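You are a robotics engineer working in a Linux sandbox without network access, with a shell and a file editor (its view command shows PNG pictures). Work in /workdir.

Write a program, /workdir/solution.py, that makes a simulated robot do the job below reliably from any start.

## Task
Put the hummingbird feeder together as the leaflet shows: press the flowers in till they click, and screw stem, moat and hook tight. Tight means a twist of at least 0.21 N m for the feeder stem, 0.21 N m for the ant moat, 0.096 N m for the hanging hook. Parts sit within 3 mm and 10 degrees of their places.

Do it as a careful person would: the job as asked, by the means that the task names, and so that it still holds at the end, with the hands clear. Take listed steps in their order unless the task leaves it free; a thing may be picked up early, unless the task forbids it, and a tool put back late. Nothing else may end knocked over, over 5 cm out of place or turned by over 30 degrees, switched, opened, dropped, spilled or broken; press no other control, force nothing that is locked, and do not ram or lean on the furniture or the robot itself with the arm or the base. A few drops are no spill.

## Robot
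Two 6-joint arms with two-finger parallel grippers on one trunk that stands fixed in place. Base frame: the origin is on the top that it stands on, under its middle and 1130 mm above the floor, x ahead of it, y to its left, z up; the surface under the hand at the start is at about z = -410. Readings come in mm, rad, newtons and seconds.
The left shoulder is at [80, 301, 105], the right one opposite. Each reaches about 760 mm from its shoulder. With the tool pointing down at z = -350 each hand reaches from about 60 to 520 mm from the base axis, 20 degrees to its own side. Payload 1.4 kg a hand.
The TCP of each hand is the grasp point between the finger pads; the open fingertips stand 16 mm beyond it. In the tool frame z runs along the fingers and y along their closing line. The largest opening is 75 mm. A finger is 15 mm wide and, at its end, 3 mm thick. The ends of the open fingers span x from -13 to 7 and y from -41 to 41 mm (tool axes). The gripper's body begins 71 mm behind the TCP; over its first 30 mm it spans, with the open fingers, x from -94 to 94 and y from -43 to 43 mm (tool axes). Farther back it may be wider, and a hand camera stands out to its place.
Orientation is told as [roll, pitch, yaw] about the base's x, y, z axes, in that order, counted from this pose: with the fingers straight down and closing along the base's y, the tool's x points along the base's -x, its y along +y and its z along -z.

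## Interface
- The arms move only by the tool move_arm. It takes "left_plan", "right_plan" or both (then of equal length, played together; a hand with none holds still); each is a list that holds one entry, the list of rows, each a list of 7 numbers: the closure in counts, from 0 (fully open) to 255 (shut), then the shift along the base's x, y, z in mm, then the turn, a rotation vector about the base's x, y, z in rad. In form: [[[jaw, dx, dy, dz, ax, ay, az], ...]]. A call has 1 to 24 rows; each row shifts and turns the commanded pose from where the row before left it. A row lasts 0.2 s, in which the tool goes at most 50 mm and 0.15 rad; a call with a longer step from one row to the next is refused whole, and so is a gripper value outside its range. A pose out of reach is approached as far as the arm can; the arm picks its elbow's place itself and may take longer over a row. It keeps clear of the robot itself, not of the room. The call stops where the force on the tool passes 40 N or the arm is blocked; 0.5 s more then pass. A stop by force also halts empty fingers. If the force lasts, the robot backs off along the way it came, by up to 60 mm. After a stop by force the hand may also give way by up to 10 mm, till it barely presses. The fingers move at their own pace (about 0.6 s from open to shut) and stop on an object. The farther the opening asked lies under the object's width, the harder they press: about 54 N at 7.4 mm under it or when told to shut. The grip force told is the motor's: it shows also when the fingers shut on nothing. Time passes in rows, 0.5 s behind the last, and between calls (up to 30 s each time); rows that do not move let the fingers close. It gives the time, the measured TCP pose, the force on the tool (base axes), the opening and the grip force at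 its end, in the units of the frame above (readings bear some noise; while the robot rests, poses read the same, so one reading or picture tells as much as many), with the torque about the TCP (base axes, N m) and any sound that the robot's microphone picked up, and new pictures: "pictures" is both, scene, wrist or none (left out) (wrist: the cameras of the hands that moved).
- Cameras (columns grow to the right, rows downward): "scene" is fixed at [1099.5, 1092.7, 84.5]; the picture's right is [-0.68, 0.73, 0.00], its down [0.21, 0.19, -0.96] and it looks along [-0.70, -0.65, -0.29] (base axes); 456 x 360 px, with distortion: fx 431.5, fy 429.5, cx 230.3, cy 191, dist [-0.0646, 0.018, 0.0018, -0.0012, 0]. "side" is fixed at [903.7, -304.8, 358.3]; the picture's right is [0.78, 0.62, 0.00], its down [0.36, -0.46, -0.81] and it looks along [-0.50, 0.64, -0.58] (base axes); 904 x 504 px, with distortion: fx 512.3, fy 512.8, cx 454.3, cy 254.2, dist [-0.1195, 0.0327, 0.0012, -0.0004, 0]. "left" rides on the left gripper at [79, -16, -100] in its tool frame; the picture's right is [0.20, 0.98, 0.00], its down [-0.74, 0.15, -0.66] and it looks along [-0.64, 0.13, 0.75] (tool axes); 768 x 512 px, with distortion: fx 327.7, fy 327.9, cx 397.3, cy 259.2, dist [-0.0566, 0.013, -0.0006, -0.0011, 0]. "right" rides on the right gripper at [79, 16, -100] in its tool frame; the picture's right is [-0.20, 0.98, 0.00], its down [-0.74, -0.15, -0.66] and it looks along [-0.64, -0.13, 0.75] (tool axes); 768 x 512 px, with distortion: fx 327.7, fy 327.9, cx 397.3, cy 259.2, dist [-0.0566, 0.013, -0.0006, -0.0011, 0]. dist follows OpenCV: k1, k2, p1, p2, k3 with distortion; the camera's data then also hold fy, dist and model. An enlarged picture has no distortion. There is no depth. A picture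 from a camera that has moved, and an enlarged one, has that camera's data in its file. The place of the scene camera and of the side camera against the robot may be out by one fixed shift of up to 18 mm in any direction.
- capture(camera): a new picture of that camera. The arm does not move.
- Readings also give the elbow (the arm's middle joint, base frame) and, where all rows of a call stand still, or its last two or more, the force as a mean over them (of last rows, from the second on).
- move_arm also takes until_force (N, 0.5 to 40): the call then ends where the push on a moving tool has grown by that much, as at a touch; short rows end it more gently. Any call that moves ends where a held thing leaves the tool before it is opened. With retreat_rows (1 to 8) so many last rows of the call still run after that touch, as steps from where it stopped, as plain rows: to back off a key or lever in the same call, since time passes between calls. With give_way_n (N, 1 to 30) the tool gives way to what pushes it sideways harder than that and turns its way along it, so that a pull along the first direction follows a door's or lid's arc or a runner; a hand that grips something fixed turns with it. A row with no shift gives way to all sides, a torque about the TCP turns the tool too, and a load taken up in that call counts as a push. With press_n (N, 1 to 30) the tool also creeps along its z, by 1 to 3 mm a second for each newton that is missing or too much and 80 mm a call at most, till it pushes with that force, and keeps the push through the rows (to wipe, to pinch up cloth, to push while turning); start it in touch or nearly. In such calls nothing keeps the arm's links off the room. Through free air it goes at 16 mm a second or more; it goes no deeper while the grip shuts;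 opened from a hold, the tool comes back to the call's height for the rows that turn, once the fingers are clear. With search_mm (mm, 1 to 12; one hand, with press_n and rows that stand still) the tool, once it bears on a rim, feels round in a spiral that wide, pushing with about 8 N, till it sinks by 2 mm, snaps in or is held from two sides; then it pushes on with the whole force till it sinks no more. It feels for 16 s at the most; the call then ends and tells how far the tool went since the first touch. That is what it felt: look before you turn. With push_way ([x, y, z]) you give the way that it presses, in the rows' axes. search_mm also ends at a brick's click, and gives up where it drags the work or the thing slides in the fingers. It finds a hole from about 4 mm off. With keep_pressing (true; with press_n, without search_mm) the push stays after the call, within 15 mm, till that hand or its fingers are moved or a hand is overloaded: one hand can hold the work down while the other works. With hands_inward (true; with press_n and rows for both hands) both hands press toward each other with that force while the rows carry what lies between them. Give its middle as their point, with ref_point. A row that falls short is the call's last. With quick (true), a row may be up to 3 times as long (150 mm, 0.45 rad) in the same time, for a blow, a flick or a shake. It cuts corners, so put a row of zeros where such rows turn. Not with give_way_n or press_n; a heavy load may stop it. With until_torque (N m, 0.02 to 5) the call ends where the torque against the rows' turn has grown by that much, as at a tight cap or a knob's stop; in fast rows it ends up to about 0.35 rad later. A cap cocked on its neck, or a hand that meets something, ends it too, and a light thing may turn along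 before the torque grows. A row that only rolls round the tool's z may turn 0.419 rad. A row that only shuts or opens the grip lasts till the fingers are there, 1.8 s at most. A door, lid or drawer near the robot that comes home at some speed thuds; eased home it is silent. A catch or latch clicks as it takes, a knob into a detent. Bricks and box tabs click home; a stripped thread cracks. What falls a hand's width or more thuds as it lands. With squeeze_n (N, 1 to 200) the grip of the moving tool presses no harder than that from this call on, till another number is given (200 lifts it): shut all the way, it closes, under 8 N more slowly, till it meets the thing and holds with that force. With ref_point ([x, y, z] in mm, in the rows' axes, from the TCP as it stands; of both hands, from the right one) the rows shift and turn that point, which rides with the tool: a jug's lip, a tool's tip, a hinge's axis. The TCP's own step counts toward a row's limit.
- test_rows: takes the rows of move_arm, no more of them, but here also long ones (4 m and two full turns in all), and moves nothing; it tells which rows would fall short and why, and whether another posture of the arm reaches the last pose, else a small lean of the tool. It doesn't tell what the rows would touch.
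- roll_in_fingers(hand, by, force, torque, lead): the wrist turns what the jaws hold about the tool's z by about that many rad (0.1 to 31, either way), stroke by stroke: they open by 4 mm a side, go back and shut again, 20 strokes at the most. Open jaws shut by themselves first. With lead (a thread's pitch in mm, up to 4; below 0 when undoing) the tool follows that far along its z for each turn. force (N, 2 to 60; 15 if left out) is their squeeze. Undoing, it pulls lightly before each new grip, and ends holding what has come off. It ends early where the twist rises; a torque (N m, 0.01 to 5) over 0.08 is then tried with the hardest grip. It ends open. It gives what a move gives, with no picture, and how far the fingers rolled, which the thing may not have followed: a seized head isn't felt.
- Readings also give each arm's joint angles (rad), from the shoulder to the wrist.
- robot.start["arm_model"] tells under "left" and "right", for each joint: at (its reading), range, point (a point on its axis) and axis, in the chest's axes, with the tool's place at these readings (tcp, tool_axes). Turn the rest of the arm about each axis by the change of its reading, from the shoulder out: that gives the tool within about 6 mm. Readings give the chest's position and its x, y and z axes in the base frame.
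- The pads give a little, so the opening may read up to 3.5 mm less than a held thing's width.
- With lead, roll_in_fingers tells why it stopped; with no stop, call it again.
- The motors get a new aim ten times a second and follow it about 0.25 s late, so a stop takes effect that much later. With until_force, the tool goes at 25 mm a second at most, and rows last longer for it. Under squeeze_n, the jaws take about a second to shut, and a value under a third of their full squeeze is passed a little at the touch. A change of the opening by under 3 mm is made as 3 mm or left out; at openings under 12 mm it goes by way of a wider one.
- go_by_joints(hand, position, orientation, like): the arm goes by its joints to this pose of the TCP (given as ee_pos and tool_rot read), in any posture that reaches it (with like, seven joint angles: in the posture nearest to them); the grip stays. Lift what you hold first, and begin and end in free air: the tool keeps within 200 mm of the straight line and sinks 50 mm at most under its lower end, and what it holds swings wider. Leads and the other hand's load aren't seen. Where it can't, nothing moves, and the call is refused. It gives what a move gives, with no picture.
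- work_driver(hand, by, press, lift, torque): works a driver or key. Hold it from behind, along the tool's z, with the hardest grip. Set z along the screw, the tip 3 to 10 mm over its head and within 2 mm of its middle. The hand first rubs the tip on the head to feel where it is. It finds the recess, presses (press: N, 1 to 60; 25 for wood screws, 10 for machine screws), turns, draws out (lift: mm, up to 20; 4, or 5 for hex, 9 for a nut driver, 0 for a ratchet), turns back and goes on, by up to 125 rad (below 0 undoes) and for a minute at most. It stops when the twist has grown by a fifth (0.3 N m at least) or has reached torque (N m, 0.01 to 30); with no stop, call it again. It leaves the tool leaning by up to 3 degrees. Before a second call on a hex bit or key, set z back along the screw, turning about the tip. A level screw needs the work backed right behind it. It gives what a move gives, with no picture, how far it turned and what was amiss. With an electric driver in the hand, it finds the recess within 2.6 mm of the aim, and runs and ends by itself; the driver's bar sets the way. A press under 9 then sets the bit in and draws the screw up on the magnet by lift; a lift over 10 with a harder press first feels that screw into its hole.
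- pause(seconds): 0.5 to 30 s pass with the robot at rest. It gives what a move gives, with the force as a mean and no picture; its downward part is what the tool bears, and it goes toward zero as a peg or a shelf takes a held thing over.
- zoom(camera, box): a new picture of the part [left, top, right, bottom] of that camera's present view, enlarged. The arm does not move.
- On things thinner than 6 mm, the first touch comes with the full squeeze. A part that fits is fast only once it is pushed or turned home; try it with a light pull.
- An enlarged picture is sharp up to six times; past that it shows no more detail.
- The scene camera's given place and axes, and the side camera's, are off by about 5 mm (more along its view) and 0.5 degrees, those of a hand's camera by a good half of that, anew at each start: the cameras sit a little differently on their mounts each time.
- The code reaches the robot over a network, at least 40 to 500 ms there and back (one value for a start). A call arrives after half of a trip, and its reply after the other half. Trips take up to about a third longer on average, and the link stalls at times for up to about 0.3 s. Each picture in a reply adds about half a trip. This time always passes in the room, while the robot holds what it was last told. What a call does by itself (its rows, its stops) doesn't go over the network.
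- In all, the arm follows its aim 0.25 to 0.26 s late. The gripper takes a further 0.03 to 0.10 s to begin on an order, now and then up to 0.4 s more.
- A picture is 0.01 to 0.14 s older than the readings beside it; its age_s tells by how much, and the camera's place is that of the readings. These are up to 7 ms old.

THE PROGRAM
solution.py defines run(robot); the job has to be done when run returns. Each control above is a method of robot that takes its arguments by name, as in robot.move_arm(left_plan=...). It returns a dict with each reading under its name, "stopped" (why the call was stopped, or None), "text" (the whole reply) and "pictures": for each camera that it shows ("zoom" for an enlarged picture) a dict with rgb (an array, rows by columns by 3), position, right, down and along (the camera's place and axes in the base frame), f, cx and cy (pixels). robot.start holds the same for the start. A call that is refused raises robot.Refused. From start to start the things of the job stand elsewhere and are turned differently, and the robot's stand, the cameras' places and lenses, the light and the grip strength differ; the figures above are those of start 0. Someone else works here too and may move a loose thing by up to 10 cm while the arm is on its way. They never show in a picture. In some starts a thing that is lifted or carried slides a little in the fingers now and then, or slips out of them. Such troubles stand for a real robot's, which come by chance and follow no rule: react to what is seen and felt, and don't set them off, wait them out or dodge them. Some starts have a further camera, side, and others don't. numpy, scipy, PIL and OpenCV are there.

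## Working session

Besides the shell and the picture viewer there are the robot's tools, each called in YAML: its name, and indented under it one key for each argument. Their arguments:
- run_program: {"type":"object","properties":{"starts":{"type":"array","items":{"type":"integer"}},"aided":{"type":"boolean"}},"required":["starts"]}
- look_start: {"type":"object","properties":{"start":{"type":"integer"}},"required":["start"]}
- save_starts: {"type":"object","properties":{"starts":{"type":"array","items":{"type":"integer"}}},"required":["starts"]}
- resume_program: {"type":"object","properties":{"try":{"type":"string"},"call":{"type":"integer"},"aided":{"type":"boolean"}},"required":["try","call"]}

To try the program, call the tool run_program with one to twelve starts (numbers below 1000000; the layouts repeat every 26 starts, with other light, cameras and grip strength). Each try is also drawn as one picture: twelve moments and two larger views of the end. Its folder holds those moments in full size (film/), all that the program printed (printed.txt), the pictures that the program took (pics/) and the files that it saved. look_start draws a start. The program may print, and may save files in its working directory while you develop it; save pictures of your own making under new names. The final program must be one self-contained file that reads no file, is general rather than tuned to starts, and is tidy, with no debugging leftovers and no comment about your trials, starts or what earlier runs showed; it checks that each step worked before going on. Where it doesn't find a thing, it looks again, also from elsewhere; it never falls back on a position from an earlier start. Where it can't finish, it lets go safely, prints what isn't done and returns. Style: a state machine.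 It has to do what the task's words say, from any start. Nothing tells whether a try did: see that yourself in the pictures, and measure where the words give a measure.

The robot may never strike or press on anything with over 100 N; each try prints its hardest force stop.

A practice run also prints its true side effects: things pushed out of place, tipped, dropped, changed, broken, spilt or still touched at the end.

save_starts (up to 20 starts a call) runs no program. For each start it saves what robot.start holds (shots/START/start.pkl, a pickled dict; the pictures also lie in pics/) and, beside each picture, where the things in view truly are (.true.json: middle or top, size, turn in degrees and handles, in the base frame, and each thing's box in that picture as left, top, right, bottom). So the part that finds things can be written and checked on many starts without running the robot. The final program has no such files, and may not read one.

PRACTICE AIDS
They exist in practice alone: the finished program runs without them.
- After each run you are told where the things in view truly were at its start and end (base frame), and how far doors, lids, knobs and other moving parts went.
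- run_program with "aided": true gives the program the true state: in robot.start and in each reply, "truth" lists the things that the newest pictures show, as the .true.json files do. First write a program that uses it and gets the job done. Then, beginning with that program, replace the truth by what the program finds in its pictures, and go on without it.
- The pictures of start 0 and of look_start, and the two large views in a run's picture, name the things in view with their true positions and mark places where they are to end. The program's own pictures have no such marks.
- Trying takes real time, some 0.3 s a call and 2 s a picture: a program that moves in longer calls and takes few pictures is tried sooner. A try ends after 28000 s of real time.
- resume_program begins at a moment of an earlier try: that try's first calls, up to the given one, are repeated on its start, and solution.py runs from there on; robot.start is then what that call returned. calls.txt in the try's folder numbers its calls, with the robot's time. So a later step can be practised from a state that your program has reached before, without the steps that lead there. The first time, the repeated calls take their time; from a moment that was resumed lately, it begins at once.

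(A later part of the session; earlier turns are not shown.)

```bash
cd /workdir/dev; cat p60_survey.py p70_plan.py p80_bench.py
```

```text
# ---------------------------------------------------------------- getting one's bearings

# Outlooks: bearing (deg) and distance from the arm's base, height, yaw and tilt (deg) of the tool.
CLOSE_UPS = [(48, 440, -240, 0, 10), (42, 400, -240, 80, 0), (20, 370, -230, -75, 0),
             (5, 280, -260, 0, 20), (0, 400, -240, 60, -15), (-15, 400, -230, 100, 0),
             (-40, 400, -250, 0, 0), (-35, 300, -240, -50, 15), (-25, 290, -250, 20, 25),
             (-5, 330, -270, 0, -5)]
OVERVIEW = [(-38, 300, -90, 0, -20), (-30, 330, -90, 0, -3), (0, 320, -90, 0, -5),
            (35, 350, -90, 0, -18), (42, 380, -90, 0, 0)]
LANDMARKS = ["dish", "ring", "guard", "cover", "shade", "moat", "stem"]


def park_right_arm(robot):
    shift = np.array([300, -250, 112]) - robot.start["right_ee_pos"]
    count = int(np.linalg.norm(shift) / 35) + 1
    robot.move_arm(right_plan=[[[0, *(shift / count).tolist(), 0, 0, 0]] * count])


def outlook_pose(hand, outlook):
    bearing, distance, z, yaw, tilt = outlook
    point = hand.chain.points[0] * [1, 1, 0] + turn(UP * np.radians(bearing)) @ [distance, 0, z]
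    return Pose(point, hand.facing(point, np.radians(yaw), np.radians(tilt)))


def outlooks_round(hand, point, z):
    """Outlooks on a place on the table from three sides."""
    distance = np.linalg.norm((point - hand.chain.points[0])[:2])
    reach = np.clip(distance - 50, 300, 400)
    return [(np.degrees(hand.bearing(point) + side * 110 / distance), reach, z, -40 * side,
             np.clip((distance - reach - 50) / 5, -20, 15)) for side in (-1, 0, 1)]


def visit(hand, outlook):
    """Takes a picture from an outlook; returns it with the joint readings."""
    joints = hand.posture(outlook_pose(hand, outlook))
    if joints is not None:
        hand.go(hand.sweep(hand.joints, joints) + [joints] * 4)
    return hand.picture(), hand.joints, hand.lean, hand.opening


def shot_view(hand, shot):
    picture, joints, lean, opening = shot
    return hand.view(picture, hand.build.tool(joints, lean), opening)


def table_colour(view):
    """The commonest colour on the part of the table before the arm."""
    points = np.stack(np.mgrid[260:500:6, 100:550:6, TABLE_Z:TABLE_Z + 1], -1).reshape(1, -1, 3)
    pixels = view.project(points)
    return np.median(view.sample(pixels)[view.shows(pixels)], 0)


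def see_fingertips(hand):
    """Pixels of both fingertips at several openings, which tie the camera to the fingers."""
    tips = []
    for opening in (20, 48, 75):
        hand.set_opening(opening)
        picture = hand.robot.zoom(camera="left", box=[250, 120, 550, 320])["pictures"]["zoom"]
        view = View(picture, hand.build.mount, hand.table_colour)
        for side in (-1, 1):
            point = (FINGERTIP + [0, hand.opening / 2, 0]) * [1, side, 1]
            pixel = find_fingertip(view, point)
            if pixel is not None:
                tips.append((view, point, pixel))
    return tips


def survey(hand):
    """Looks over the table and learns the arm's errors; returns the views, the newest first."""
    hand.table_colour = table_colour(shot_view(hand, visit(hand, OVERVIEW[2])))
    tips = see_fingertips(hand)
    shots = [visit(hand, outlook) for outlook in CLOSE_UPS]
    tips += see_fingertips(hand)
    shots += [visit(hand, outlook) for outlook in OVERVIEW]
    if len(tips) < 4:
        raise Setback("the fingertips cannot be made out")
    views = [shot_view(hand, shot) for shot in shots[len(CLOSE_UPS):]]
    parts = [Part(kind, Pose([0, 0, TABLE_Z])) for kind in LANDMARKS]
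    places = {part.kind: part.pose.p for part in parts if search(views, part, [], sink=8, tilt=0.03)}
    for radius, sink, tilt in ((40, 8, 0.03), (8, 2, 0.01)):
        surveys = []
        for shot in shots:
            view = shot_view(hand, shot)
            parts = [Part(kind, Pose(place)) for kind, place in places.items()]
            fits = {part.kind: measure(view, part, but(parts, part), radius, sink, tilt)
                    for part in parts}
            fits = {kind: result for kind, result in fits.items() if result.share > 0.65}
            if fits:
                surveys.append((shot[1], shot[2], view.pose, fits))
        if len(surveys) < 6:
            raise Setback("too few of the parts are in sight")
        hand.build, places, scatter = calibrate(hand.build, surveys, tips, places)
        note("survey", [len(s[3]) for s in surveys], len(tips), round(scatter, 2))
    return ([shot_view(hand, shot) for shot in shots[::-1]],
            [Part(kind, Pose(place)) for kind, place in places.items()])

# ---------------------------------------------------------------- planning

# How a part is held: distance of the hold from its axis, height of the fingertips on it, width
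# there, opening on the way, and the tilt of the hand that suits it best.
Grip = namedtuple("Grip", "offset z width opening tilt")
GRIPS = {
    "ring": Grip(88.2, 1.0, 4, 16, 0.0), "guard": Grip(0, 5.5, 26, 42, 0.0),
    "cover": Grip(0, 12.5, 28, 44, 0.0), "flower": Grip(0, 13.0, 24, 33, 0.3),
    "stem": Grip(0, 68.0, 22, 40, 0.0), "shade": Grip(0, 26.5, 26, 42, 0.0),
    "moat": Grip(0, 11.0, 48, 64, 0.0), "hook": Grip(0, 42.0, 3.6, 44, 0.2),
}
CAMERA_ARM = np.array(list(itertools.product((-15, 98), (-32, 6), (-128, -88))))
SHELF = (170, -45)                         # front and underside of the top that the robot stands on
WRIST = circle(33, 0, 8).repeat(2, 0) + np.tile([(-44, 0, -100), (-44, 0, -170)], (8, 1))


def planes(points):
    return np.unique(ConvexHull(points).equations.round(3), axis=0)


class Room:
    """Tells how far the hand, with what it holds, stays from some parts and from the table."""

    def __init__(self, hand, parts, opening, load=None):
        self.hand = hand
        self.clouds = [(part, part.pose(surface(part.kind))) for part in parts]
        self.pieces = [*hand_pieces(opening), CAMERA_ARM, WRIST]
        if load is not None:
            rim = circle(load.radius, 0, 12) * 1.04
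            self.pieces.append(load.pose(np.vstack([rim, rim + UP * load.height])))
        self.planes = [planes(piece) for piece in self.pieces]

    def gaps(self, joints):
        """The gap between each piece of the hand and the parts, in mm; last, that of the wrist."""
        tool = self.hand.build.tool(joints)
        near = [cloud for part, cloud in self.clouds
                if np.linalg.norm(part.middle - tool([0, 0, -60])) < part.size + 210]
        points = np.vstack([*near, [[0, 0, 1e4]]])
        local = tool.inverse(points)
        gaps = [np.max(local @ faces[:, :3].T + faces[:, 3], 1).min() for faces in self.planes]
        _, centres, axes = self.hand.chain.frames(joints)
        motors = np.array([centres[3], centres[4] + 25 * axes[4], (centres[2] + 2 * centres[3]) / 3])
        return np.r_[gaps, np.linalg.norm(points[:, None] - motors, axis=2).min() - 58]

    def cramp(self, joints):
        """A price for a posture in which the hand works close to things; inf if it would touch."""
        tool = self.hand.build.tool(joints)
        gaps = self.gaps(joints)
        fingers, rest = gaps[1:3].min(), np.delete(gaps, [1, 2]).min()
        corners = tool(np.vstack([HOUSING, CAMERA_ARM]))
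        rest = min(rest, corners[:, 2].min() - TABLE_Z)
        if fingers < 1.5 or rest < 5 or self.headroom(joints) < 12:
            return np.inf
        leaflet = np.min(corners[:, 0] + 0.8 * (corners[:, 2] - TABLE_Z)) - 240
        stretch = max(0, 0.75 - joints[2])
        return 1 / min(fingers, 6) + 4 / min(rest, 30) + max(0, -leaflet) / 15 + 4 * stretch ** 2

    def headroom(self, joints):
        """The gap between the hand or the elbow and the top that the robot stands on."""
        x, _, z = self.hand.build.tool(joints)(np.vstack([HOUSING, CAMERA_ARM, WRIST])).T
        elbow = self.hand.chain.frames(joints)[1][2]
        return min(np.maximum(x - SHELF[0], SHELF[1] - z).min(),
                   np.hypot(max(0, elbow[0] - SHELF[0]), max(0, elbow[2])) - 52)

    def free(self, path, floor):
        corners = np.vstack(self.pieces)
        return all(self.hand.build.tool(joints)(corners)[:, 2].min() > floor
                   and self.gaps(joints).min() > 14 for joints in path)

    def route(self, pose, floor):
        """Postures that take the hand to a pose, over floor and whatever is in the way."""
        hand = self.hand
        start, goal = hand.pose, hand.posture(pose)
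        if goal is None:
            return []
        low, high = sorted([start.p[2], pose.p[2]])
        for level in [*np.arange(high, 0, 15), *np.arange(high - 15, low, -15)]:
            up = hand.line(hand.joints, start.shifted(UP * max(0, level - start.p[2])), 22)
            down = hand.line(goal, pose.shifted(UP * max(0, level - pose.p[2])), 18)
            if up and down:
                across = hand.sweep(up[-1], down[-1])
                path = up + up[-1:] + across + down[::-1] + [goal]
                if self.free(across, floor) and min(map(self.headroom, path)) > 6:
                    return path
        return []


def best_posture(hand, room, choices, rises=(0, 25, 70)):
    """Of some (price, tool pose) choices, the cheapest that can be reached from above."""
    best = (np.inf, None)
    for price, pose in sorted(choices, key=lambda choice: choice[0]):
        if price + 0.3 >= best[0]:
            break
        joints, worst = hand.guess(pose), 0.0
        for rise in rises:
            joints = hand.build.solve(pose.shifted(UP * rise), joints, margin=0.12)
            worst = np.inf if joints is None else max(worst, room.cramp(joints))
            if price + worst >= best[0]:
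                break
        else:
            best = (price + worst, pose)
    return best[1]


def grasp_pose(part, heading, tilt, side=1):
    """The tool's pose on a standing part; the jaws close across the heading."""
    grip = GRIPS[part.kind]
    R = turn(UP * heading) @ turn([0, -tilt, 0]) @ DOWNWARD
    point = part.pose([0, 0, grip.z + 3 * abs(np.sin(tilt))]) + side * grip.offset * R[:, 1]
    return Pose(point - R @ PAD_END, R)


def grasp_choices(hand, part):
    """(price, tool pose) for the ways in which a standing part can be taken."""
    spin = part.pose.spin
    headings = {"ring": spin + np.radians(np.arange(0, 360, 60)),
                "flower": spin + np.radians(np.arange(18, 360, 36)),
                "hook": spin + np.radians(np.add.outer([0, 180], [-30, -15, 0, 15, 30]).ravel())}
    outward = hand.bearing(part.pose.p)
    for heading in headings.get(part.kind, outward + np.radians(np.arange(-105, 106, 15))):
        yaw = abs(wrap(heading - outward))
        for tilt in np.radians(np.arange(-15, 46, 5)):
            for side in (1, -1) if part.kind == "ring" else (1,):
                if yaw < 2.0:
                    askew = abs(np.sin(heading - spin)) if part.kind == "hook" else 0
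                    price = 0.15 * yaw + 1.5 * abs(tilt - GRIPS[part.kind].tilt) + askew
                    yield price, grasp_pose(part, heading, tilt, side)


def place_choices(hand, seat, place):
    """(price, tool pose) for putting a held part at a place, turned any way about its axis."""
    tool = Pose(place.p, turn_onto(UP, place.axis)) @ seat.inverse
    for yaw in np.radians(np.arange(-105, 106, 15)):
        yield 0.15 * abs(yaw), tool.turned(
            turn(place.axis * (hand.bearing(place.p) + yaw - heading_of(tool))), place.p)

# ---------------------------------------------------------------- what stands where

HOLDER_LIFT = 5.0                          # how high the flowers stand in their holder
NUDGE = 115.0                              # how far someone may have moved a thing


def standing(kind, place):
    return Part(kind, Pose([*place[:2], TABLE_Z + (HOLDER_LIFT if kind == "flower" else 0)]))


class Bench:
    """The feeder so far, the loose parts whose places are known, and those yet to be found."""

    def __init__(self, views, landmarks):
        self.feeder = [part for part in landmarks if part.kind == "dish"]
        self.loose = but(landmarks, *self.feeder)
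        found = [part.kind for part in landmarks]
        self.unseen = [standing(step.kind, (0, 0)) for step in STEPS if step.kind not in found]
        if not self.feeder:
            raise Setback("the dish is not in sight")
        self.seek(views)

    @property
    def things(self):
        return self.feeder + self.loose

    @property
    def top(self):
        """The height of the feeder as it is so far."""
        return max(part.pose.p[2] + part.height for part in self.feeder)

    @property
    def floor(self):
        """The height above which no loose part is met, wherever it may have been moved."""
        return TABLE_Z + 14 + max(part.height for part in self.loose + self.unseen + self.feeder[:1])

    def found(self, part, view):
        part.pose = part.pose.levelled()
        if part.kind in MARKS:
            find_spin(view, part)
        if part in self.unseen:
            self.unseen.remove(part)
            self.loose.append(part)

    def lose(self, part):
        self.feeder, self.loose = but(self.feeder, part), but(self.loose, part)
        self.unseen.append(standing(part.kind, part.pose.p))

    def seek(self, views):
        """Seeks the unseen parts all over the table."""
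        for kind in dict.fromkeys(part.kind for part in self.unseen):
            alike = [part for part in self.unseen if part.kind == kind]
            view = search(views, alike[0], self.things)
            if view:
                self.found(alike[0], view)
                for view in [view, *views]:
                    self.seek_near(view, [p for p in alike if p in self.unseen], alike[0].pose.p)

    def seek_near(self, view, parts, place=None):
        """Seeks parts round a place, or else round their own; returns those that it finds."""
        seen = []
        for part in parts:
            known = but(self.things, *but(parts, *seen))
            trial = standing(part.kind, part.pose.p if place is None else place)
            if measure(view.without(known), trial, known, NUDGE).good:
                part.pose = trial.pose
                self.found(part, view)
                seen.append(part)
            elif place is not None:
                break
        return seen

    def see_loose(self, view, place):
        """Measures the loose parts round a place anew; returns those that are seen."""
        near = [part for part in self.loose if np.linalg.norm(part.pose.p - place) < 170
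                and view.frames(part.middle, 0)]
        seen = [part for part in near if measure(view, part, but(self.things, part), 8).good]
        for part in seen:
            self.found(part, view)
        seen += self.seek_near(view, but(near, *seen))
        return seen + self.seek_near(view, [p for p in self.unseen if p.kind == "flower"], place)

    def see_feeder(self, view, held=(), close=False):
        """Measures the feeder anew and tells whether it is seen.

        The ring has some play, so it counts only where too little else is in sight.
        """
        first = self.feeder[0].pose
        seats = [first.inverse @ part.pose for part in self.feeder]
        core = [part for part in self.feeder if part.kind != "ring"]
        cover = [part for part in core if part.kind == "cover"]
        for radius in (0,) if close else (0, 20, NUDGE):
            start = first
            if radius:
                start = first.shifted(spot(view.without(held), self.feeder, radius)[0])
                self.put_feeder(start, seats)
                if cover:
                    trial = copy.copy(cover[0])
                    find_spin(view, trial)
                    start = start.turned(trial.pose.R @ cover[0].pose.R.T)
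            for parts, sink in ((core, 0.05), (self.feeder, 2.0))[:1 if close else 2]:
                self.put_feeder(start, seats)
                result = fit(view, parts, [*but(self.things, *parts), *held], 1.5 if close else 5,
                             np.array([3, 3, sink]), 0.002, 0.002 if close or not cover else 0.06)
                note("   feeder", radius, close, len(parts), result.share, round(result.length), first.step_to(result.pose)[:3], np.degrees(first.step_to(result.pose)[5]), truth(core[0]))
                if result.good and result.length > (15 if close else 80):
                    pose = result.pose.levelled(result.pose(UP * 50))
                    self.put_feeder(pose.shifted(UP * (first.p[2] - pose.p[2])), seats)
                    return True
            self.put_feeder(first, seats)
        return False

    def put_feeder(self, pose, seats):
        for part, seat in zip(self.feeder, seats):
            part.pose = pose @ seat
```

```bash
cd /workdir/dev; cat p90_job.py
```

```text
# ---------------------------------------------------------------- the job

State = enum.Enum("State", "SURVEY CHOOSE SEEK APPROACH GRASP CARRY INSERT PRESS RELEASE SCREW "
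                           "TIGHTEN CHECK RECOVER FINISH GIVE_UP END")

SETBACKS = 7                               # how many a step may meet with
STROKE = 1.7                               # how far the hand rolls to either side, in rad
# Where to try next (mm along and across the heading) when a part does not go in.
PROBES = [(0, 0), (0, 0), (1.3, 0), (-1.3, 0), (0, 1.3), (0, -1.3), (2.5, 0.6), (-2.5, -0.6)]


class Job:
    """The state machine. Each state is a method that returns the next state."""

    def __init__(self, robot):
        self.robot = robot
        self.hand = Hand(robot)
        self.bench = None
        self.steps = list(STEPS)
        self.ports = list(PORTS)
        self.part = None                   # the part that the step is about
        self.seat = None                   # how it sits in the fingers, while it is carried
        self.grasp_at = None
        self.turned = None                 # how far it has been screwed, once it is on its stud
        self.idle_twists = []
        self.seated = False
        self.setbacks = 0
        self.complaint = ""

    def run(self):
        park_right_arm(self.robot)
        state = State.SURVEY
        while state is not State.END:
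            note("==", state.name, self.part and self.part.kind)
            try:
                state = getattr(self, state.name.lower())()
            except (Setback, self.robot.Refused) as setback:
                note("SETBACK", setback)
                self.complaint = str(setback)
                self.setbacks += 1
                if state in (State.FINISH, State.GIVE_UP):
                    state = State.END
                else:
                    state = State.RECOVER if self.setbacks <= SETBACKS else State.GIVE_UP
        if self.steps:
            print(f"Not done: {', '.join(step.kind for step in self.steps)} ({self.complaint}).")
        else:
            print("The feeder is put together.")

    # ------------------------------------------------ helpers

    @property
    def step(self):
        return self.steps[0]

    @property
    def grip(self):
        return GRIPS[self.step.kind]

    @property
    def holding(self):
        return self.hand.closure > 250 and -4 < self.hand.opening - self.grip.width < 3 \
            and self.hand.opening > 1.2

    def place(self, height):
        """Where the part's foot belongs when it is at a height over the dish's."""
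        feeder = self.bench.feeder
        if self.step.kind != "flower":
            return feeder[0].pose(UP * height)
        cover = next(part for part in feeder if part.kind == "cover")
        return cover.pose(self.ports[0]) + UP * (height - self.step.entry)

    def travel(self, pose):
        """Takes the hand, with what it carries, to a pose in free air."""
        hand = self.hand
        if hand.off(pose.shifted(UP * (hand.pose.p[2] - pose.p[2]))) > 12:
            load = self.seat and Part(self.part.kind, self.seat)
            room = Room(hand, self.bench.things, hand.opening, load)
            hand.go(room.route(pose.shifted(UP * 9), self.bench.floor))
        hand.come_down(pose)

    def views_from(self, outlooks):
        """Views from those outlooks that can be reached, which are varied after a setback."""
        hand, views = self.hand, []
        swing = self.setbacks * (-1) ** self.setbacks
        hand.set_opening(75)
        for bearing, distance, z, yaw, tilt in outlooks:
            pose = outlook_pose(hand, (bearing + 2 * swing, distance, z, yaw + 6 * swing, tilt))
            path = Room(hand, self.bench.things, hand.opening).route(pose, self.bench.floor)
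            if path:
                hand.go(path + path[-1:] * 4)
                views.append(hand.look())
        return views

    def see_held(self, view):
        """Learns how the part sits in the fingers.

        A picture hardly tells its depth in them, so that is kept unless it has plainly slid.
        """
        self.feel_held()
        part, tool, best = self.part, self.hand.pose, None
        spin = 0.1 if part.kind in ("flower", "cover") else 0.01
        for slack, shift, tilt in ((3, np.array([1.5, 1.5, 0.05]), 0.012), (12, 8.0, 0.15)):
            if best is None or best.share < 0.8:
                part.pose = tool @ self.seat
                result = fit(view, [part], self.bench.things, slack, shift, tilt, spin)
                note("   held", slack, result.share, (tool @ self.seat).step_to(result.pose)[:3], np.degrees((tool @ self.seat).step_to(result.pose)[3:5]), truth(part), result.pose.p - UP * TABLE_Z)
                if best is None or result.share > best.share + 0.12:
                    best = result
        if best.good:
            self.seat = tool.inverse @ best.pose
        part.pose = tool @ self.seat

    def feel_held(self):
        if not self.holding:
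            raise Setback(f"the {self.part.kind} has slipped out of the fingers")

    def roll(self, first, last, stride, lead=0.0):
        """The postures that roll the upright hand about the part from one heading to another."""
        headings = np.linspace(first, last, int(abs(last - first) / stride) + 2)
        return self.hand.through(self.hand.goal, [
            grasp_pose(self.part, heading, 0).shifted(UP * lead * (heading - first) / 2 / np.pi)
            for heading in headings])

    def stroke_ends(self):
        """The heading of the hand now, and at the start and at the end of a stroke."""
        outward = self.hand.bearing(self.part.pose.p)
        start = STROKE
        if self.part.kind == "hook":
            start -= (outward + STROKE - self.part.pose.spin) % np.pi
        return (outward + wrap(heading_of(self.hand.pose) - outward), outward + start,
                outward - STROKE + 0.06)

    def let_go(self):
        self.hand.relax()
        self.hand.set_opening(self.grip.opening)
        self.seat = None

    def get_clear(self):
        if self.bench:
            self.hand.lift(min(60, self.bench.top + 80 - self.hand.pose.p[2]))

    # ------------------------------------------------ states

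    def survey(self):
        self.bench = Bench(*survey(self.hand))
        note("bench", [(p.kind, truth(p)) for p in self.bench.things], [p.kind for p in self.bench.unseen])
        return State.CHOOSE

    def choose(self):
        """Picks the part for the next step."""
        if not self.steps:
            return State.FINISH
        parts = [part for part in self.bench.loose if part.kind == self.step.kind]
        if not parts:
            return State.SEEK
        self.part = min(parts, key=lambda part: part.pose.p[0])
        return State.APPROACH

    def seek(self):
        """Looks over the whole table again, each time from other places."""
        self.bench.seek(self.views_from(OVERVIEW))
        if not any(part.kind == self.step.kind for part in self.bench.loose):
            raise Setback(f"the {self.step.kind} is not in sight")
        return State.CHOOSE

    def approach(self):
        """Brings the open hand over the part, looking at it from high up and then from close by."""
        hand, bench, part = self.hand, self.bench, self.part
        hand.set_opening(self.grip.opening)
        rise, pose = 80, None
        for _ in range(6):
            if rise == 80 or pose is None:
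                room = Room(hand, but(bench.things, part), self.grip.opening)
                pose = best_posture(hand, room, grasp_choices(hand, part))
                if pose is None:
                    raise Setback(f"the hand cannot get at the {part.kind}")
            self.travel(pose.shifted(UP * rise))
            before, view = part.pose, hand.look()
            if part not in bench.see_loose(view, before.p):
                bench.lose(part)
                raise Setback(f"the {part.kind} is not where it was")
            if part.kind == "hook":
                find_spin(hand.look_closer(view, part.middle, 40), part)
            shift = part.pose.p - before.p
            note("look", rise, shift, np.degrees(part.pose.spin), "yaw", np.degrees(wrap(heading_of(pose) - hand.bearing(pose.p))), "tilt", np.degrees(np.arcsin(-pose.R[2, 0])), truth(part))
            askew = part.kind == "hook" and abs(wrap(heading_of(pose) - part.pose.spin, np.pi)) > 0.65
            if np.linalg.norm(shift) > (25 if rise == 80 else 6) or (askew and rise < 80):
                rise = 80
            elif rise == 80:
                rise, pose = 25, None
            else:
                self.grasp_at = pose.shifted(shift)
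                return State.GRASP
        raise Setback(f"the {part.kind} does not keep its place")

    def grasp(self):
        """Takes the part, lifts it and sees how it sits in the fingers."""
        hand, part = self.hand, self.part
        hand.settle(self.grasp_at.shifted(UP * 11), 1.2)
        hand.move(self.grasp_at, 4)
        note("at grasp", hand.pose.step_to(self.grasp_at)[:3], truth(part))
        hand.set_opening(0)
        note("closed", hand.opening, truth(part))
        if not self.holding:
            raise Setback(f"the fingers missed the {part.kind}")
        if part.kind == "cover":
            part.show_ports()
        if part.kind == "hook":
            part.pose = Pose(part.pose.p, turn(UP * heading_of(hand.pose)))
        self.seat = hand.pose.inverse @ part.pose
        self.seat.p[1] = self.grasp_at.inverse(part.pose.p)[1]      # the jaws have centred it
        self.bench.loose.remove(part)
        self.hand.lift(45)
        self.see_held(hand.look())
        return State.CARRY

    def carry(self):
        """Brings the part over its place and finds the feeder there."""
        hand, bench, step = self.hand, self.bench, self.step
        near = [part for part in bench.things if step.kind != "flower" or part.kind != "cover"]
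        room = Room(hand, near, self.grip.width + 8)
        for _ in range(4):
            place = self.place(step.home)
            pose = best_posture(hand, room, place_choices(hand, self.seat, Pose(place)))
            if pose is None:
                raise Setback(f"the hand cannot bring the {step.kind} to its place")
            self.travel(pose.shifted(UP * (bench.top + 22 - place[2])))
            view = hand.look()
            self.see_held(view)
            if not bench.see_feeder(view, [self.part]):
                raise Setback("the feeder is not where it was")
            if np.linalg.norm(self.place(step.home) - place) < 15:
                return State.INSERT
        raise Setback("the feeder does not keep its place")

    def insert(self):
        """Lowers the part till it bears, and tries again close by if it did not go in."""
        hand, bench, step, part = self.hand, self.bench, self.step, self.part
        upright = part.pose.levelled().R
        heading = turn(UP * heading_of(hand.pose))
        hand.sounds = ""

        def tool(height, probe=(0, 0)):
            return Pose(self.place(height) + heading @ [*probe, 0], upright) @ self.seat.inverse

        for probe in PROBES:
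            hand.come_down(tool(step.entry + 9))
            view, before = hand.look(), self.place(0)
            self.see_held(view)
            if not bench.see_feeder(view, [part]) or np.linalg.norm(self.place(0) - before) > 10:
                return State.CARRY
            if part.radius < 30:
                view = hand.look_closer(view, self.place(step.entry + 4), 20)
                bench.see_feeder(view, [part], close=True)
            hand.settle(tool(step.entry + 2, probe), 0.6)
            for height in np.linspace(step.entry - 2.5, step.rest - 4, int(step.entry - step.rest) // 4 + 2):
                hand.move(tool(height, probe), 2)
                part.pose = hand.pose @ self.seat
                reached = part.pose.p[2] - self.place(0)[2]
                note("  lower", probe, height, part.pose.p - self.place(0), truth(part), hand.sounds)
                if reached > height + 2.3:
                    break
            self.feel_held()
            if step.rest - 5 < reached < min(step.rest + 3.5, (step.rest + step.entry) / 2):
                return State.PRESS if step.kind == "flower" else State.RELEASE
            hand.relax()
            if abs(reached - step.entry) < 6:      # it bore on the rim, which tells its depth
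                self.seat = hand.pose.inverse @ part.pose.shifted(UP * 0.8 * (step.entry - reached))
        raise Setback(f"the {part.kind} does not go in")

    def press(self):
        """Presses a flower in till it clicks."""
        hand = self.hand
        hand.relax()
        joints = hand.joints
        for force in (10, 15, 20, 25, 30, 34, 38, 48):
            if "snap" not in hand.sounds:
                hand.follow([joints] * 3, press=force)
                note("  press", force, (hand.pose @ self.seat).p - self.place(0), truth(self.part), hand.sounds)
        hand.follow([joints] * 2)
        if "snap" not in hand.sounds:
            raise Setback("the flower does not click")
        return State.RELEASE

    def release(self):
        """Leaves the part on the feeder."""
        part = self.part
        part.pose = Pose(self.place(self.step.rest), part.pose.levelled().R)
        self.let_go()
        self.bench.feeder.append(part)
        self.hand.lift(45)
        if not self.step.twist:
            return State.CHECK
        self.turned, self.seated, self.idle_twists = 0.0, False, []
        return State.SCREW

    def screw(self):
        """Takes a new grip on the part and turns it by one stroke, or till it meets its seat."""
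        hand, part = self.hand, self.part
        to_go = 2 * np.pi * (self.step.rest - self.step.home) / PITCH - self.turned
        if to_go < -6 * np.pi:
            raise Setback(f"the {part.kind} does not come to its seat")
        now, start, end = self.stroke_ends()
        pose = grasp_pose(part, start, 0)
        if hand.pose.p[2] > pose.p[2] + 15:
            self.travel(pose.shifted(UP * 40))
        else:
            hand.go(self.roll(now, start, 0.135))
            hand.come_down(pose)
        view, before = hand.look(), part.pose.p
        if not self.bench.see_feeder(view) or np.linalg.norm(part.pose.p - before) > 10:
            raise Setback("the feeder is not where it was")
        self.bench.see_feeder(hand.look_closer(view, part.pose(UP * self.grip.z), 30), close=True)
        pose = grasp_pose(part, start, 0)
        hand.settle(pose, 1.0)
        hand.set_opening(0)
        note("regrip", hand.opening, hand.pose.step_to(pose)[:3], truth(part))
        if not self.holding:
            raise Setback(f"the fingers missed the {part.kind}")
        if self.seated:
            return State.TIGHTEN
        path = self.roll(start, end, 0.075 if to_go > 2.2 * np.pi else 0.05, PITCH)
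        if not path:
            raise Setback("the hand cannot roll that far")
        hand.follow(path[:1] * 2, press=16, until_force=5)
        hand.follow(path[:1] * 2, press=16)
        for first in range(0, len(path), 24):
            if not self.seated:
                self.seated = not hand.follow(path[first:first + 24], press=16, until_torque=0.1)
                self.idle_twists += [] if self.seated else [hand.twist]
                note("  stroke", self.seated, hand.twist, (hand.pose(PAD_END) - part.pose(UP * self.grip.z)), np.degrees(hand.pose.axis[:2]), truth(part), truth(self.bench.feeder[0]), hand.sounds)
        self.turned += start - self.stroke_ends()[0]
        hand.relax()
        part.pose = Pose(part.pose.p - UP * PITCH * (start - self.stroke_ends()[0]) / 2 / np.pi,
                         turn(UP * heading_of(hand.pose)))
        if self.seated:
            return State.TIGHTEN
        self.let_go()
        return State.SCREW

    def tighten(self):
        """Bears down, so that the dish does not turn along, and twists till it is tight."""
        hand, step = self.hand, self.step
        idle = np.clip(np.median(self.idle_twists or [0.05]), 0.02, 0.15)
        now, _, end = self.stroke_ends()
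        path, twists = self.roll(now, min(now, max(end - 0.1, now - 0.9)), 0.025), []
        if not path:
            raise Setback("the hand cannot roll that far")
        hand.follow(path[:1] * 2, press=16)
        for joints in path:
            hand.follow([joints] * 2, press=30)
            twists.append(hand.twist - idle)
            note("  tighten", twists[-1], (hand.joints - hand.aim)[5] * 1000, truth(self.part), truth(self.bench.feeder[0]), hand.sounds)
            twist = np.median(twists[-5:]) if len(twists) >= 5 else 0.0
            if twist > step.twist + 0.07 or (len(twists) >= 9 and twist < 0.04):
                break
        self.turned += now - self.stroke_ends()[0]
        hand.follow([hand.joints] * 2, press=30)
        hand.follow([hand.goal] * 2)
        self.part.pose = Pose(self.part.pose.p, turn(UP * heading_of(hand.pose)))
        self.let_go()
        if "crack" in hand.sounds:
            self.complaint = f"the thread of the {step.kind} has cracked"
            return State.GIVE_UP
        if twist <= step.twist + 0.07:
            self.seated = len(twists) < 9 or twist >= 0.04
            return State.SCREW
        note("tight after", self.turned / 2 / np.pi, "idle", idle)
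        self.hand.lift(45)
        return State.CHECK

    def check(self):
        """Sees whether the part is at its place, and ticks the step off."""
        hand, bench, step, part = self.hand, self.bench, self.step, self.part
        part.pose = Pose(self.place(step.home), part.pose.R)
        for rise in (0, 30):
            self.hand.lift(rise)
            view = hand.look()
            bench.see_feeder(view)
            trial = copy.copy(part)
            result = measure(view, trial, but(bench.things, part), 0, 0.05, 0.03)
            note("check", result.share, trial.pose.p - part.pose.p, np.degrees(trial.pose.axis[:2]), spot(view, [part], 3)[1], truth(part), truth(bench.feeder[0]))
            if result.good:
                break
        else:
            if spot(view, [part], 3)[1] < 0.1 and not step.twist:
                bench.lose(part)
                raise Setback(f"the {part.kind} is not on the feeder")
        if part.kind == "ring":
            part.pose = trial.pose.levelled()
        if part.kind == "flower":
            part.pose = Pose(part.pose.p, trial.pose.levelled().R)
            self.ports.pop(0)
        self.steps.pop(0)
        self.part, self.turned, self.setbacks = None, None, 0
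        return State.CHOOSE

    def recover(self):
        """Gets clear after a setback and takes the step up again."""
        self.hand.relax()
        if self.bench is None:
            return State.SURVEY
        if self.seat and self.holding:
            self.get_clear()
            return State.CARRY
        if self.seat:
            note("LOST", truth(self.part), self.hand.pose.p - UP * TABLE_Z)
            self.bench.lose(self.part)
        self.let_go()
        self.get_clear()
        return State.CHOOSE if self.turned is None else State.SCREW

    def finish(self):
        self.travel(outlook_pose(self.hand, OVERVIEW[0]))
        return State.END

    def give_up(self):
        self.let_go()
        self.get_clear()
        return State.END


def run(robot):
    Job(robot).run()
```

```bash
cd /workdir/dev; cat d00_dev.py dv.py dx.py dd.py rp.py replay.py tl.py nt.sh ct.py; ls /workdir /workdir/runs 2>/dev/null | head -80; nproc
```

```text
import pickle,traceback,time,sys,base64,zlib
np.set_printoptions(precision=2,suppress=True,linewidth=200)
NOTES=[];CALLS=[]
def note(*a):
    t=f"[{len(CALLS)}] "+" ".join(f"{x:.2f}" if isinstance(x,float) else str(x) for x in a);NOTES.append(t)
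    if ECHO: print(t)
ECHO=False
def slim(r):
    r=dict(r)
    if r.get('pictures'): r['pictures']={k:dict(v,rgb=None) for k,v in r['pictures'].items()}
    return r
RESUME=None
def fatten(r):
    r=dict(r)
    if r.get('pictures'): r['pictures']={k:dict(v,rgb=(cv2.imread(v['rgb']) if isinstance(v['rgb'],str) else cv2.imdecode(np.frombuffer(v['rgb'],np.uint8),1))[:,:,::-1].copy()) for k,v in r['pictures'].items()}
    return r
def load_calls(d):
    import glob,os
    st,calls,*parent=pickle.load(open(d+'/calls.pkl','rb'))
    if parent:
        k=0
        if parent[0]:
            st,old=load_calls('/workdir/runs/'+parent[0][0]);k=parent[0][1];calls[:k]=old[:k]
        else:
            for c,v in st['pictures'].items(): v['rgb']=d+'/pics/000_%s.png'%c
        F=[f for f in sorted(glob.glob(d+'/pics/*.png'),key=lambda f:int(os.path.basename(f).split('_')[0])) if not os.path.basename(f).startswith('000_')]
        P=[v for c in calls[k:] for v in c[2].get('pictures',{}).values()]
        assert len(F)==len(P),(len(F),len(P))
        for f,v in zip(F,P): v['rgb']=f
    return st,calls
class Spy:
    def __init__(s,robot):
        s.robot=robot;s.start=robot.start;s.Refused=robot.Refused;s.old=[]
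        if RESUME and not getattr(type(robot),'replay',0):
            st,calls=load_calls('/workdir/runs/'+RESUME[0]);s.start=fatten(st);s.old=calls[:RESUME[1]]
        s.truth=s.start.get('truth')
    def __getattr__(s,name):
        def call(**k):
            if len(CALLS)<len(s.old):
                n,kk,r=s.old[len(CALLS)];r=fatten(r)
                if n!=name or kk!=k: NOTES.append('[%d] DIFFERS'%len(CALLS))
                k=kk
            else: r=getattr(s.robot,name)(**k)
            CALLS.append((name,k,slim(r)))
            if r.get('truth'): s.truth=r['truth'];TRUTH.clear();TRUTH.update(enumerate(r['truth']))
            odd=[l[:150] for l in r.get('text','').split('\n') if (l.startswith(('stopped','heard')) or 'out of reach' in l) and 'as much as was asked' not in l]
            if odd: note('!',odd)
            return r
        return call
def spied(fn):
    def run(robot):
        spy=Spy(robot)
        try: fn(spy)
        except Exception: note(traceback.format_exc());print(NOTES[-1][-1200:])
        if not getattr(type(robot),'replay',0):
            import resource;note('cpu',time.process_time(),'MB',resource.getrusage(0).ru_maxrss//1000);pickle.dump((slim(spy.start),CALLS,RESUME),open('calls.pkl','wb'));open('notes.txt','w').write("\n".join(NOTES)+"\n")
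    return run
TRUTH={}
def truth(part):
    T=[t for t in TRUTH.values() if t['name'].split()[-1]==('port' if part.kind=='flower' else part.kind)]
    if not T: return ''
    t=min(T,key=lambda t:np.linalg.norm(np.array(t['centre'][:2])-part.pose.p[:2]))
    return "T(%d %d z%d y%d t%d)"%(*t['centre'][:2],np.mean(t['foot_top_z'])+410-(59 if part.kind=='hook' else part.height)/2+0.5,t['yaw'],t['tilt'])
run=spied(run)
def drops(robot):
    job=Job(robot);hand=job.hand;park_right_arm(robot);job.survey()
    rng=np.random.default_rng(int(robot.start['right_ee_pos'][0]*10)+int(abs(robot.start['left_ee_pos'][1])*10));log=[]
    for kind in ['flower','flower','stem','hook','flower','moat','flower','shade','guard','cover','ring']:
        job.steps=[s for s in STEPS if s.kind==kind][:1];job.seat=None
        try:
            if job.choose() is not State.APPROACH: continue
            job.approach();job.grasp()
            more=rng.choice([0,0,rng.uniform(10,70)])
            if more: hand.lift(more)
            job.let_go();hand.robot.pause(seconds=1.0)
            at=job.part.pose.p.copy();job.get_clear()
            n=len(CALLS);T={}
            views=[]
            for o in outlooks_round(hand,at,-270):
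                v=job.views_from([o])
                if v: views.append((len(CALLS),v[0].pose.p,v[0].pose.R,hand.pose.p,hand.pose.R,hand.opening))
            log.append(dict(kind=kind,at=at,more=more,views=views,known=[(p.kind,p.pose.p,p.pose.R) for p in job.bench.things],colour=hand.table_colour))
            note('DROP',kind,round(more),at,len(views),truth(job.part))
        except Setback as e:
            note('SETBACK',e);job.let_go();job.get_clear()
    pickle.dump(log,open('drops.pkl','wb'))
    which=int(robot.start['left_ee_pos'][0]*10)%3
    if which:
        dish=job.bench.feeder[0];GRIPS['dish']=Grip(0,35,16,40,0);out=hand.bearing(dish.pose.p)
        try:
            hand.set_opening(40);pose=grasp_pose(dish,out+0.4,0);job.travel(pose.shifted(UP*40));hand.come_down(pose);hand.set_opening(0)
            hand.move(grasp_pose(dish,out-0.5,0) if which==1 else pose.shifted([0,-62,0]),5);hand.relax();hand.set_opening(40);hand.lift(60)
        except Setback as e: note('SETBACK',e)
    job.finish()
run=spied(drops)
from rp import *
def drop_cases(no):
    out=[]
    for d in sorted(glob.glob('/workdir/runs/%03d_*'%no)):
        st,calls=load_calls(d)
        for e in pickle.load(open(d+'/drops.pkl','rb')):
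            if not e['views']: continue
            T=[]
            for v in e['views']: T+= [t for t in calls[v[0]-1][2].get('truth') or [] if t['name'].split()[-1]==('port' if e['kind']=='flower' else e['kind'])]
            kn=[p for k,p,R in e['known'] if k==e['kind']]
            if e['kind']=='flower':
                old=[c['true']['centre'] for c in out if c['run']==d and c['kind']=='flower' and c['true']]
                off=np.median([min([np.array(t['centre'][:2])-p[:2] for t in T],key=np.linalg.norm) for p in kn],0)
                T.sort(key=lambda t:-min([np.linalg.norm(np.array(t['centre'][:2])-off-p[:2])+(9 if t['tilt']>5 else 0) for p in kn]+[np.linalg.norm(np.array(t['centre'][:2])-o[:2]) for o in old]))
            e.update(run=d,calls=calls,true=T[0] if T else None);out.append(e)
    return out
def case_views(e):
    V=[]
    for n,p,R,tp,tR,op in e['views']:
        pic=fat(e['calls'][n-1][2])['pictures']['left'];v=View(pic,Pose(p,R),e['colour'])
        for piece in hand_pieces(op): v.hide(Pose(tp,tR)(piece))
        v.rgb=pic['rgb'];V.append(v)
    return V
if __name__=='__main__':
    C=drop_cases(24)
    for k in ('flower','stem','hook','moat','shade','guard','cover','ring'):
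        print(k,' '.join("%s:h%d t%d z%d d%d|"%(e['run'][-1],e['more'],e['true']['tilt'],e['true']['foot_top_z'][0]+410,np.linalg.norm(np.array(e['true']['centre'][:2])-e['at'][:2])) if e['true'] else 'none|' for e in C if e['kind']==k))
    ims=[];L=[]
    for e in C:
        if e['true'] and (e['true']['tilt']>5):
            v=case_views(e)[len(e['views'])//2];u=np.clip(v.project(np.array(e['true']['centre'])),[80,60],[688,452]).astype(int)
            ims.append(v.rgb[u[1]-60:u[1]+60,u[0]-80:u[0]+80]);L.append('%s %s t%d'%(e['run'][-3:],e['kind'],e['true']['tilt']))
    sheet(ims,'s1',7,260,L)
from replay import *
def program(echo=True):
    G={};exec(''.join(open(f).read() for f in sorted(glob.glob('/workdir/dev/p[0-9][0-9]_*.py'))+['/workdir/dev/d00_dev.py']),G);G['ECHO']=echo;return G
globals().update({k:v for k,v in program().items() if not k.startswith('__')})
def truth_parts(T):
    P=[]
    for t in T:
        k=t['name'].split()[-1];k='flower' if k=='port' else k
        if k in SHAPES and k!='holder': P.append(Part(k,Pose([*t['centre'][:2],t['foot_top_z'][0]],turn([0,0,np.radians(t['yaw'])]))))
    return P
def draw(view,rgb,parts,others=(),sc=1,reach=4):
    im=cv2.resize(rgb,None,fx=sc,fy=sc,interpolation=cv2.INTER_CUBIC)
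    for p in parts:
        e=Edges(view,[p],[q for q in [*parts,*others] if q is not p],1.5)
        if len(e.points)<2: continue
        e.search(reach);m=e.misfit(e.points)
        for uv,f,d in zip(view.project(e.points),e.found,m):
            cv2.circle(im,tuple(((uv+0.5)*sc*16-8).astype(int)),14,(0,255,0) if f and abs(d)<1.5 else (0,0,255),-1,cv2.LINE_AA,4)
    return im
def recorded(run):
    """hand (calibrated), parts, and for each call (1-based): (tool pose, view or None, rgb, truth, reply)"""
    import os
    r=Rep(run);park_right_arm(r);H=Hand(r);f=rundir(run)+'/cal.pkl'
    if os.path.exists(f):
        e,H.table_colour,P=pickle.load(open(f,'rb'));H.build=Build(H.chain,H.build.read_mount,e);parts=[Part(k,Pose(p)) for k,p in P]
    else:
        views,parts=survey(H)[:2];pickle.dump((H.build.errors,H.table_colour,[(p.kind,p.pose.p) for p in parts]),open(f,'wb'))
    H.joints=np.array(r.start['left_joint angles'])[REAL_JOINTS];C={};T=None
    for i,(n,k,rep) in enumerate(r.calls):
        if 'left_joint angles' in rep and n!='zoom' and n!='capture': H.read(rep)
        T=rep.get('truth') or T
        C[i+1]=(H.pose,H.opening,rep,T)
    def get(i):
        tool,op,rep,T=C[i];pic=list(fat(rep)['pictures'].values())[0];return H.view(pic,tool,op),pic['rgb'],tool
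    return H,{p.kind:p for p in parts},C,get
def outline(view,rgb,parts,others=(),sc=1,box=None):
    """all visible contours"""
    im=cv2.resize(rgb,None,fx=sc,fy=sc,interpolation=cv2.INTER_CUBIC);eye=view.pose.p
    for p in parts:
        pts=p.contours(eye,3/view.scale(p.middle)/sc*2)[0];t=first_hit([*parts,*others],eye,unit(pts-eye))[0];pts=pts[t>np.linalg.norm(pts-eye,axis=1)-0.8]
        for uv in view.project(pts): cv2.circle(im,tuple(((uv+0.5)*sc*16-8).astype(int)),10,(0,255,255),-1,cv2.LINE_AA,4)
    return im if box is None else im[box[1]*sc:box[3]*sc,box[0]*sc:box[2]*sc]
"""python replay.py RUN : runs ../solution.py against the recorded replies"""
from tl import *
import sys
_G={};exec('import cv2,numpy as np\n'+open('/workdir/dev/d00_dev.py').read(),_G);fat=_G['fatten'];load_calls=_G['load_calls']
class End(BaseException): pass
class Rep:
    replay=1
    class Refused(Exception): pass
    def __init__(s,n,stop=None):
        st,s.calls=load_calls(rundir(n));s.start=fat(st);s.i=0;s.stop=stop
    def __getattr__(s,name):
        def call(**k):
            if s.i>=len(s.calls) or s.i==s.stop: raise End('end')
            n,kk,r=s.calls[s.i];s.i+=1
            if n!=name or kk.get('pictures')!=k.get('pictures'): raise End(f'diverged at {s.i}: {n} vs {name}')
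            return fat(r)
        return call
if __name__=='__main__':
    G={};exec(open(sys.argv[2] if len(sys.argv)>2 else '/workdir/solution.py').read(),G);G['ECHO']=True
    try: G['run'](Rep(sys.argv[1]))
    except End as e: print(e)
import pickle,cv2,numpy as np,glob
def rundir(n): return sorted(glob.glob(f"/workdir/runs/{n:03d}_*" if isinstance(n,int) else "/workdir/runs/%03d_start%s"%(int(n.split("_")[0]),n.split("_")[1])))[0]
def load(n):
    L=pickle.load(open(rundir(n)+'/log.pkl','rb'))
    for t,r in L:
        for v in r.get('pictures',{}).values():
            if isinstance(v['rgb'],bytes): v['rgb']=cv2.imdecode(np.frombuffer(v['rgb'],np.uint8),1)[:,:,::-1].copy()
    return L
def pic(r): return list(r['pictures'].values())[0]
def sheet(ims,name,cols=3,w=None,labels=None):
    w=w or ims[0].shape[1];h=int(round(w*ims[0].shape[0]/ims[0].shape[1]))
    out=[]
    for i,im in enumerate(ims):
        s=min(w/im.shape[1],h/im.shape[0]);im=cv2.resize(np.ascontiguousarray(im[:,:,::-1]),None,fx=s,fy=s,interpolation=cv2.INTER_AREA if s<1 else cv2.INTER_CUBIC)[:h,:w]
        o=np.zeros((h,w,3),np.uint8);o[:im.shape[0],:im.shape[1]]=im
        if labels: cv2.putText(o,str(labels[i]),(4,16),0,0.5,(0,0,0),3);cv2.putText(o,str(labels[i]),(4,16),0,0.5,(0,255,255),1)
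        out.append(o)
    while len(out)%cols: out.append(out[0]*0)
    cv2.imwrite('/workdir/pics/'+name+'.png',np.vstack([np.hstack(out[i:i+cols]) for i in range(0,len(out),cols)]))
#!/bin/bash
# nt.sh RUN_START : notes, squeezed
n=$(printf %03d ${1%_*}); sed -e 's/  */ /g' -e 's/\[ /[/g' -e 's/ \]/]/g' -e 's/ \[\]//g' /workdir/runs/${n}_start${1#*_}/notes.txt | cut -c1-${2:-230}
"""python ct.py RUN a b : texts and readings of calls a..b"""
from replay import *
np.set_printoptions(precision=2,suppress=True,linewidth=200)
st,calls=load_calls(rundir(sys.argv[1]))
for i in range(int(sys.argv[2]),int(sys.argv[3])+1):
    n,k,r=calls[i-1]
    rows=np.array(k['left_plan'][0]) if 'left_plan' in k else None
    print(i,n,{a:b for a,b in k.items() if a!='left_plan'},'' if rows is None else (len(rows),rows[-1,0],rows[:,1:].sum(0)),r.get('t'),r.get('left_ee_pos'),r.get('left_tool_rot'),r.get('left_ft_force'),r.get('left_grip_width'),r.get('left_grasp_force'),r.get('stopped'))
    if len(sys.argv)>4: print('    ',r['text'][:int(sys.argv[4])].replace('\n',' | '))
/workdir:
dev
pics
runs
shots
solution.py
start0

/workdir/runs:
001_start0
004_start0
005_start0
006_start0
006_start31
007_start0
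007_start29
007_start58
007_start87
008_start0
008_start29
009_start0
009_start29
010_start0
011_start0
012_start0
013_start0
014_start0
014_start57
015_start0
016_start0
016_start83
017_start0
018_start0
019_start0
020_start0
020_start29
021_start29
022_start1
022_start10
022_start11
022_start12
022_start2
022_start3
022_start4
022_start5
022_start6
022_start7
022_start8
022_start9
023_start12
023_start13
023_start14
023_start15
023_start16
023_start17
023_start18
023_start19
023_start20
023_start21
023_start22
023_start24
024_start104
024_start105
024_start106
024_start107
024_start108
024_start109
024_start110
024_start111
2
```

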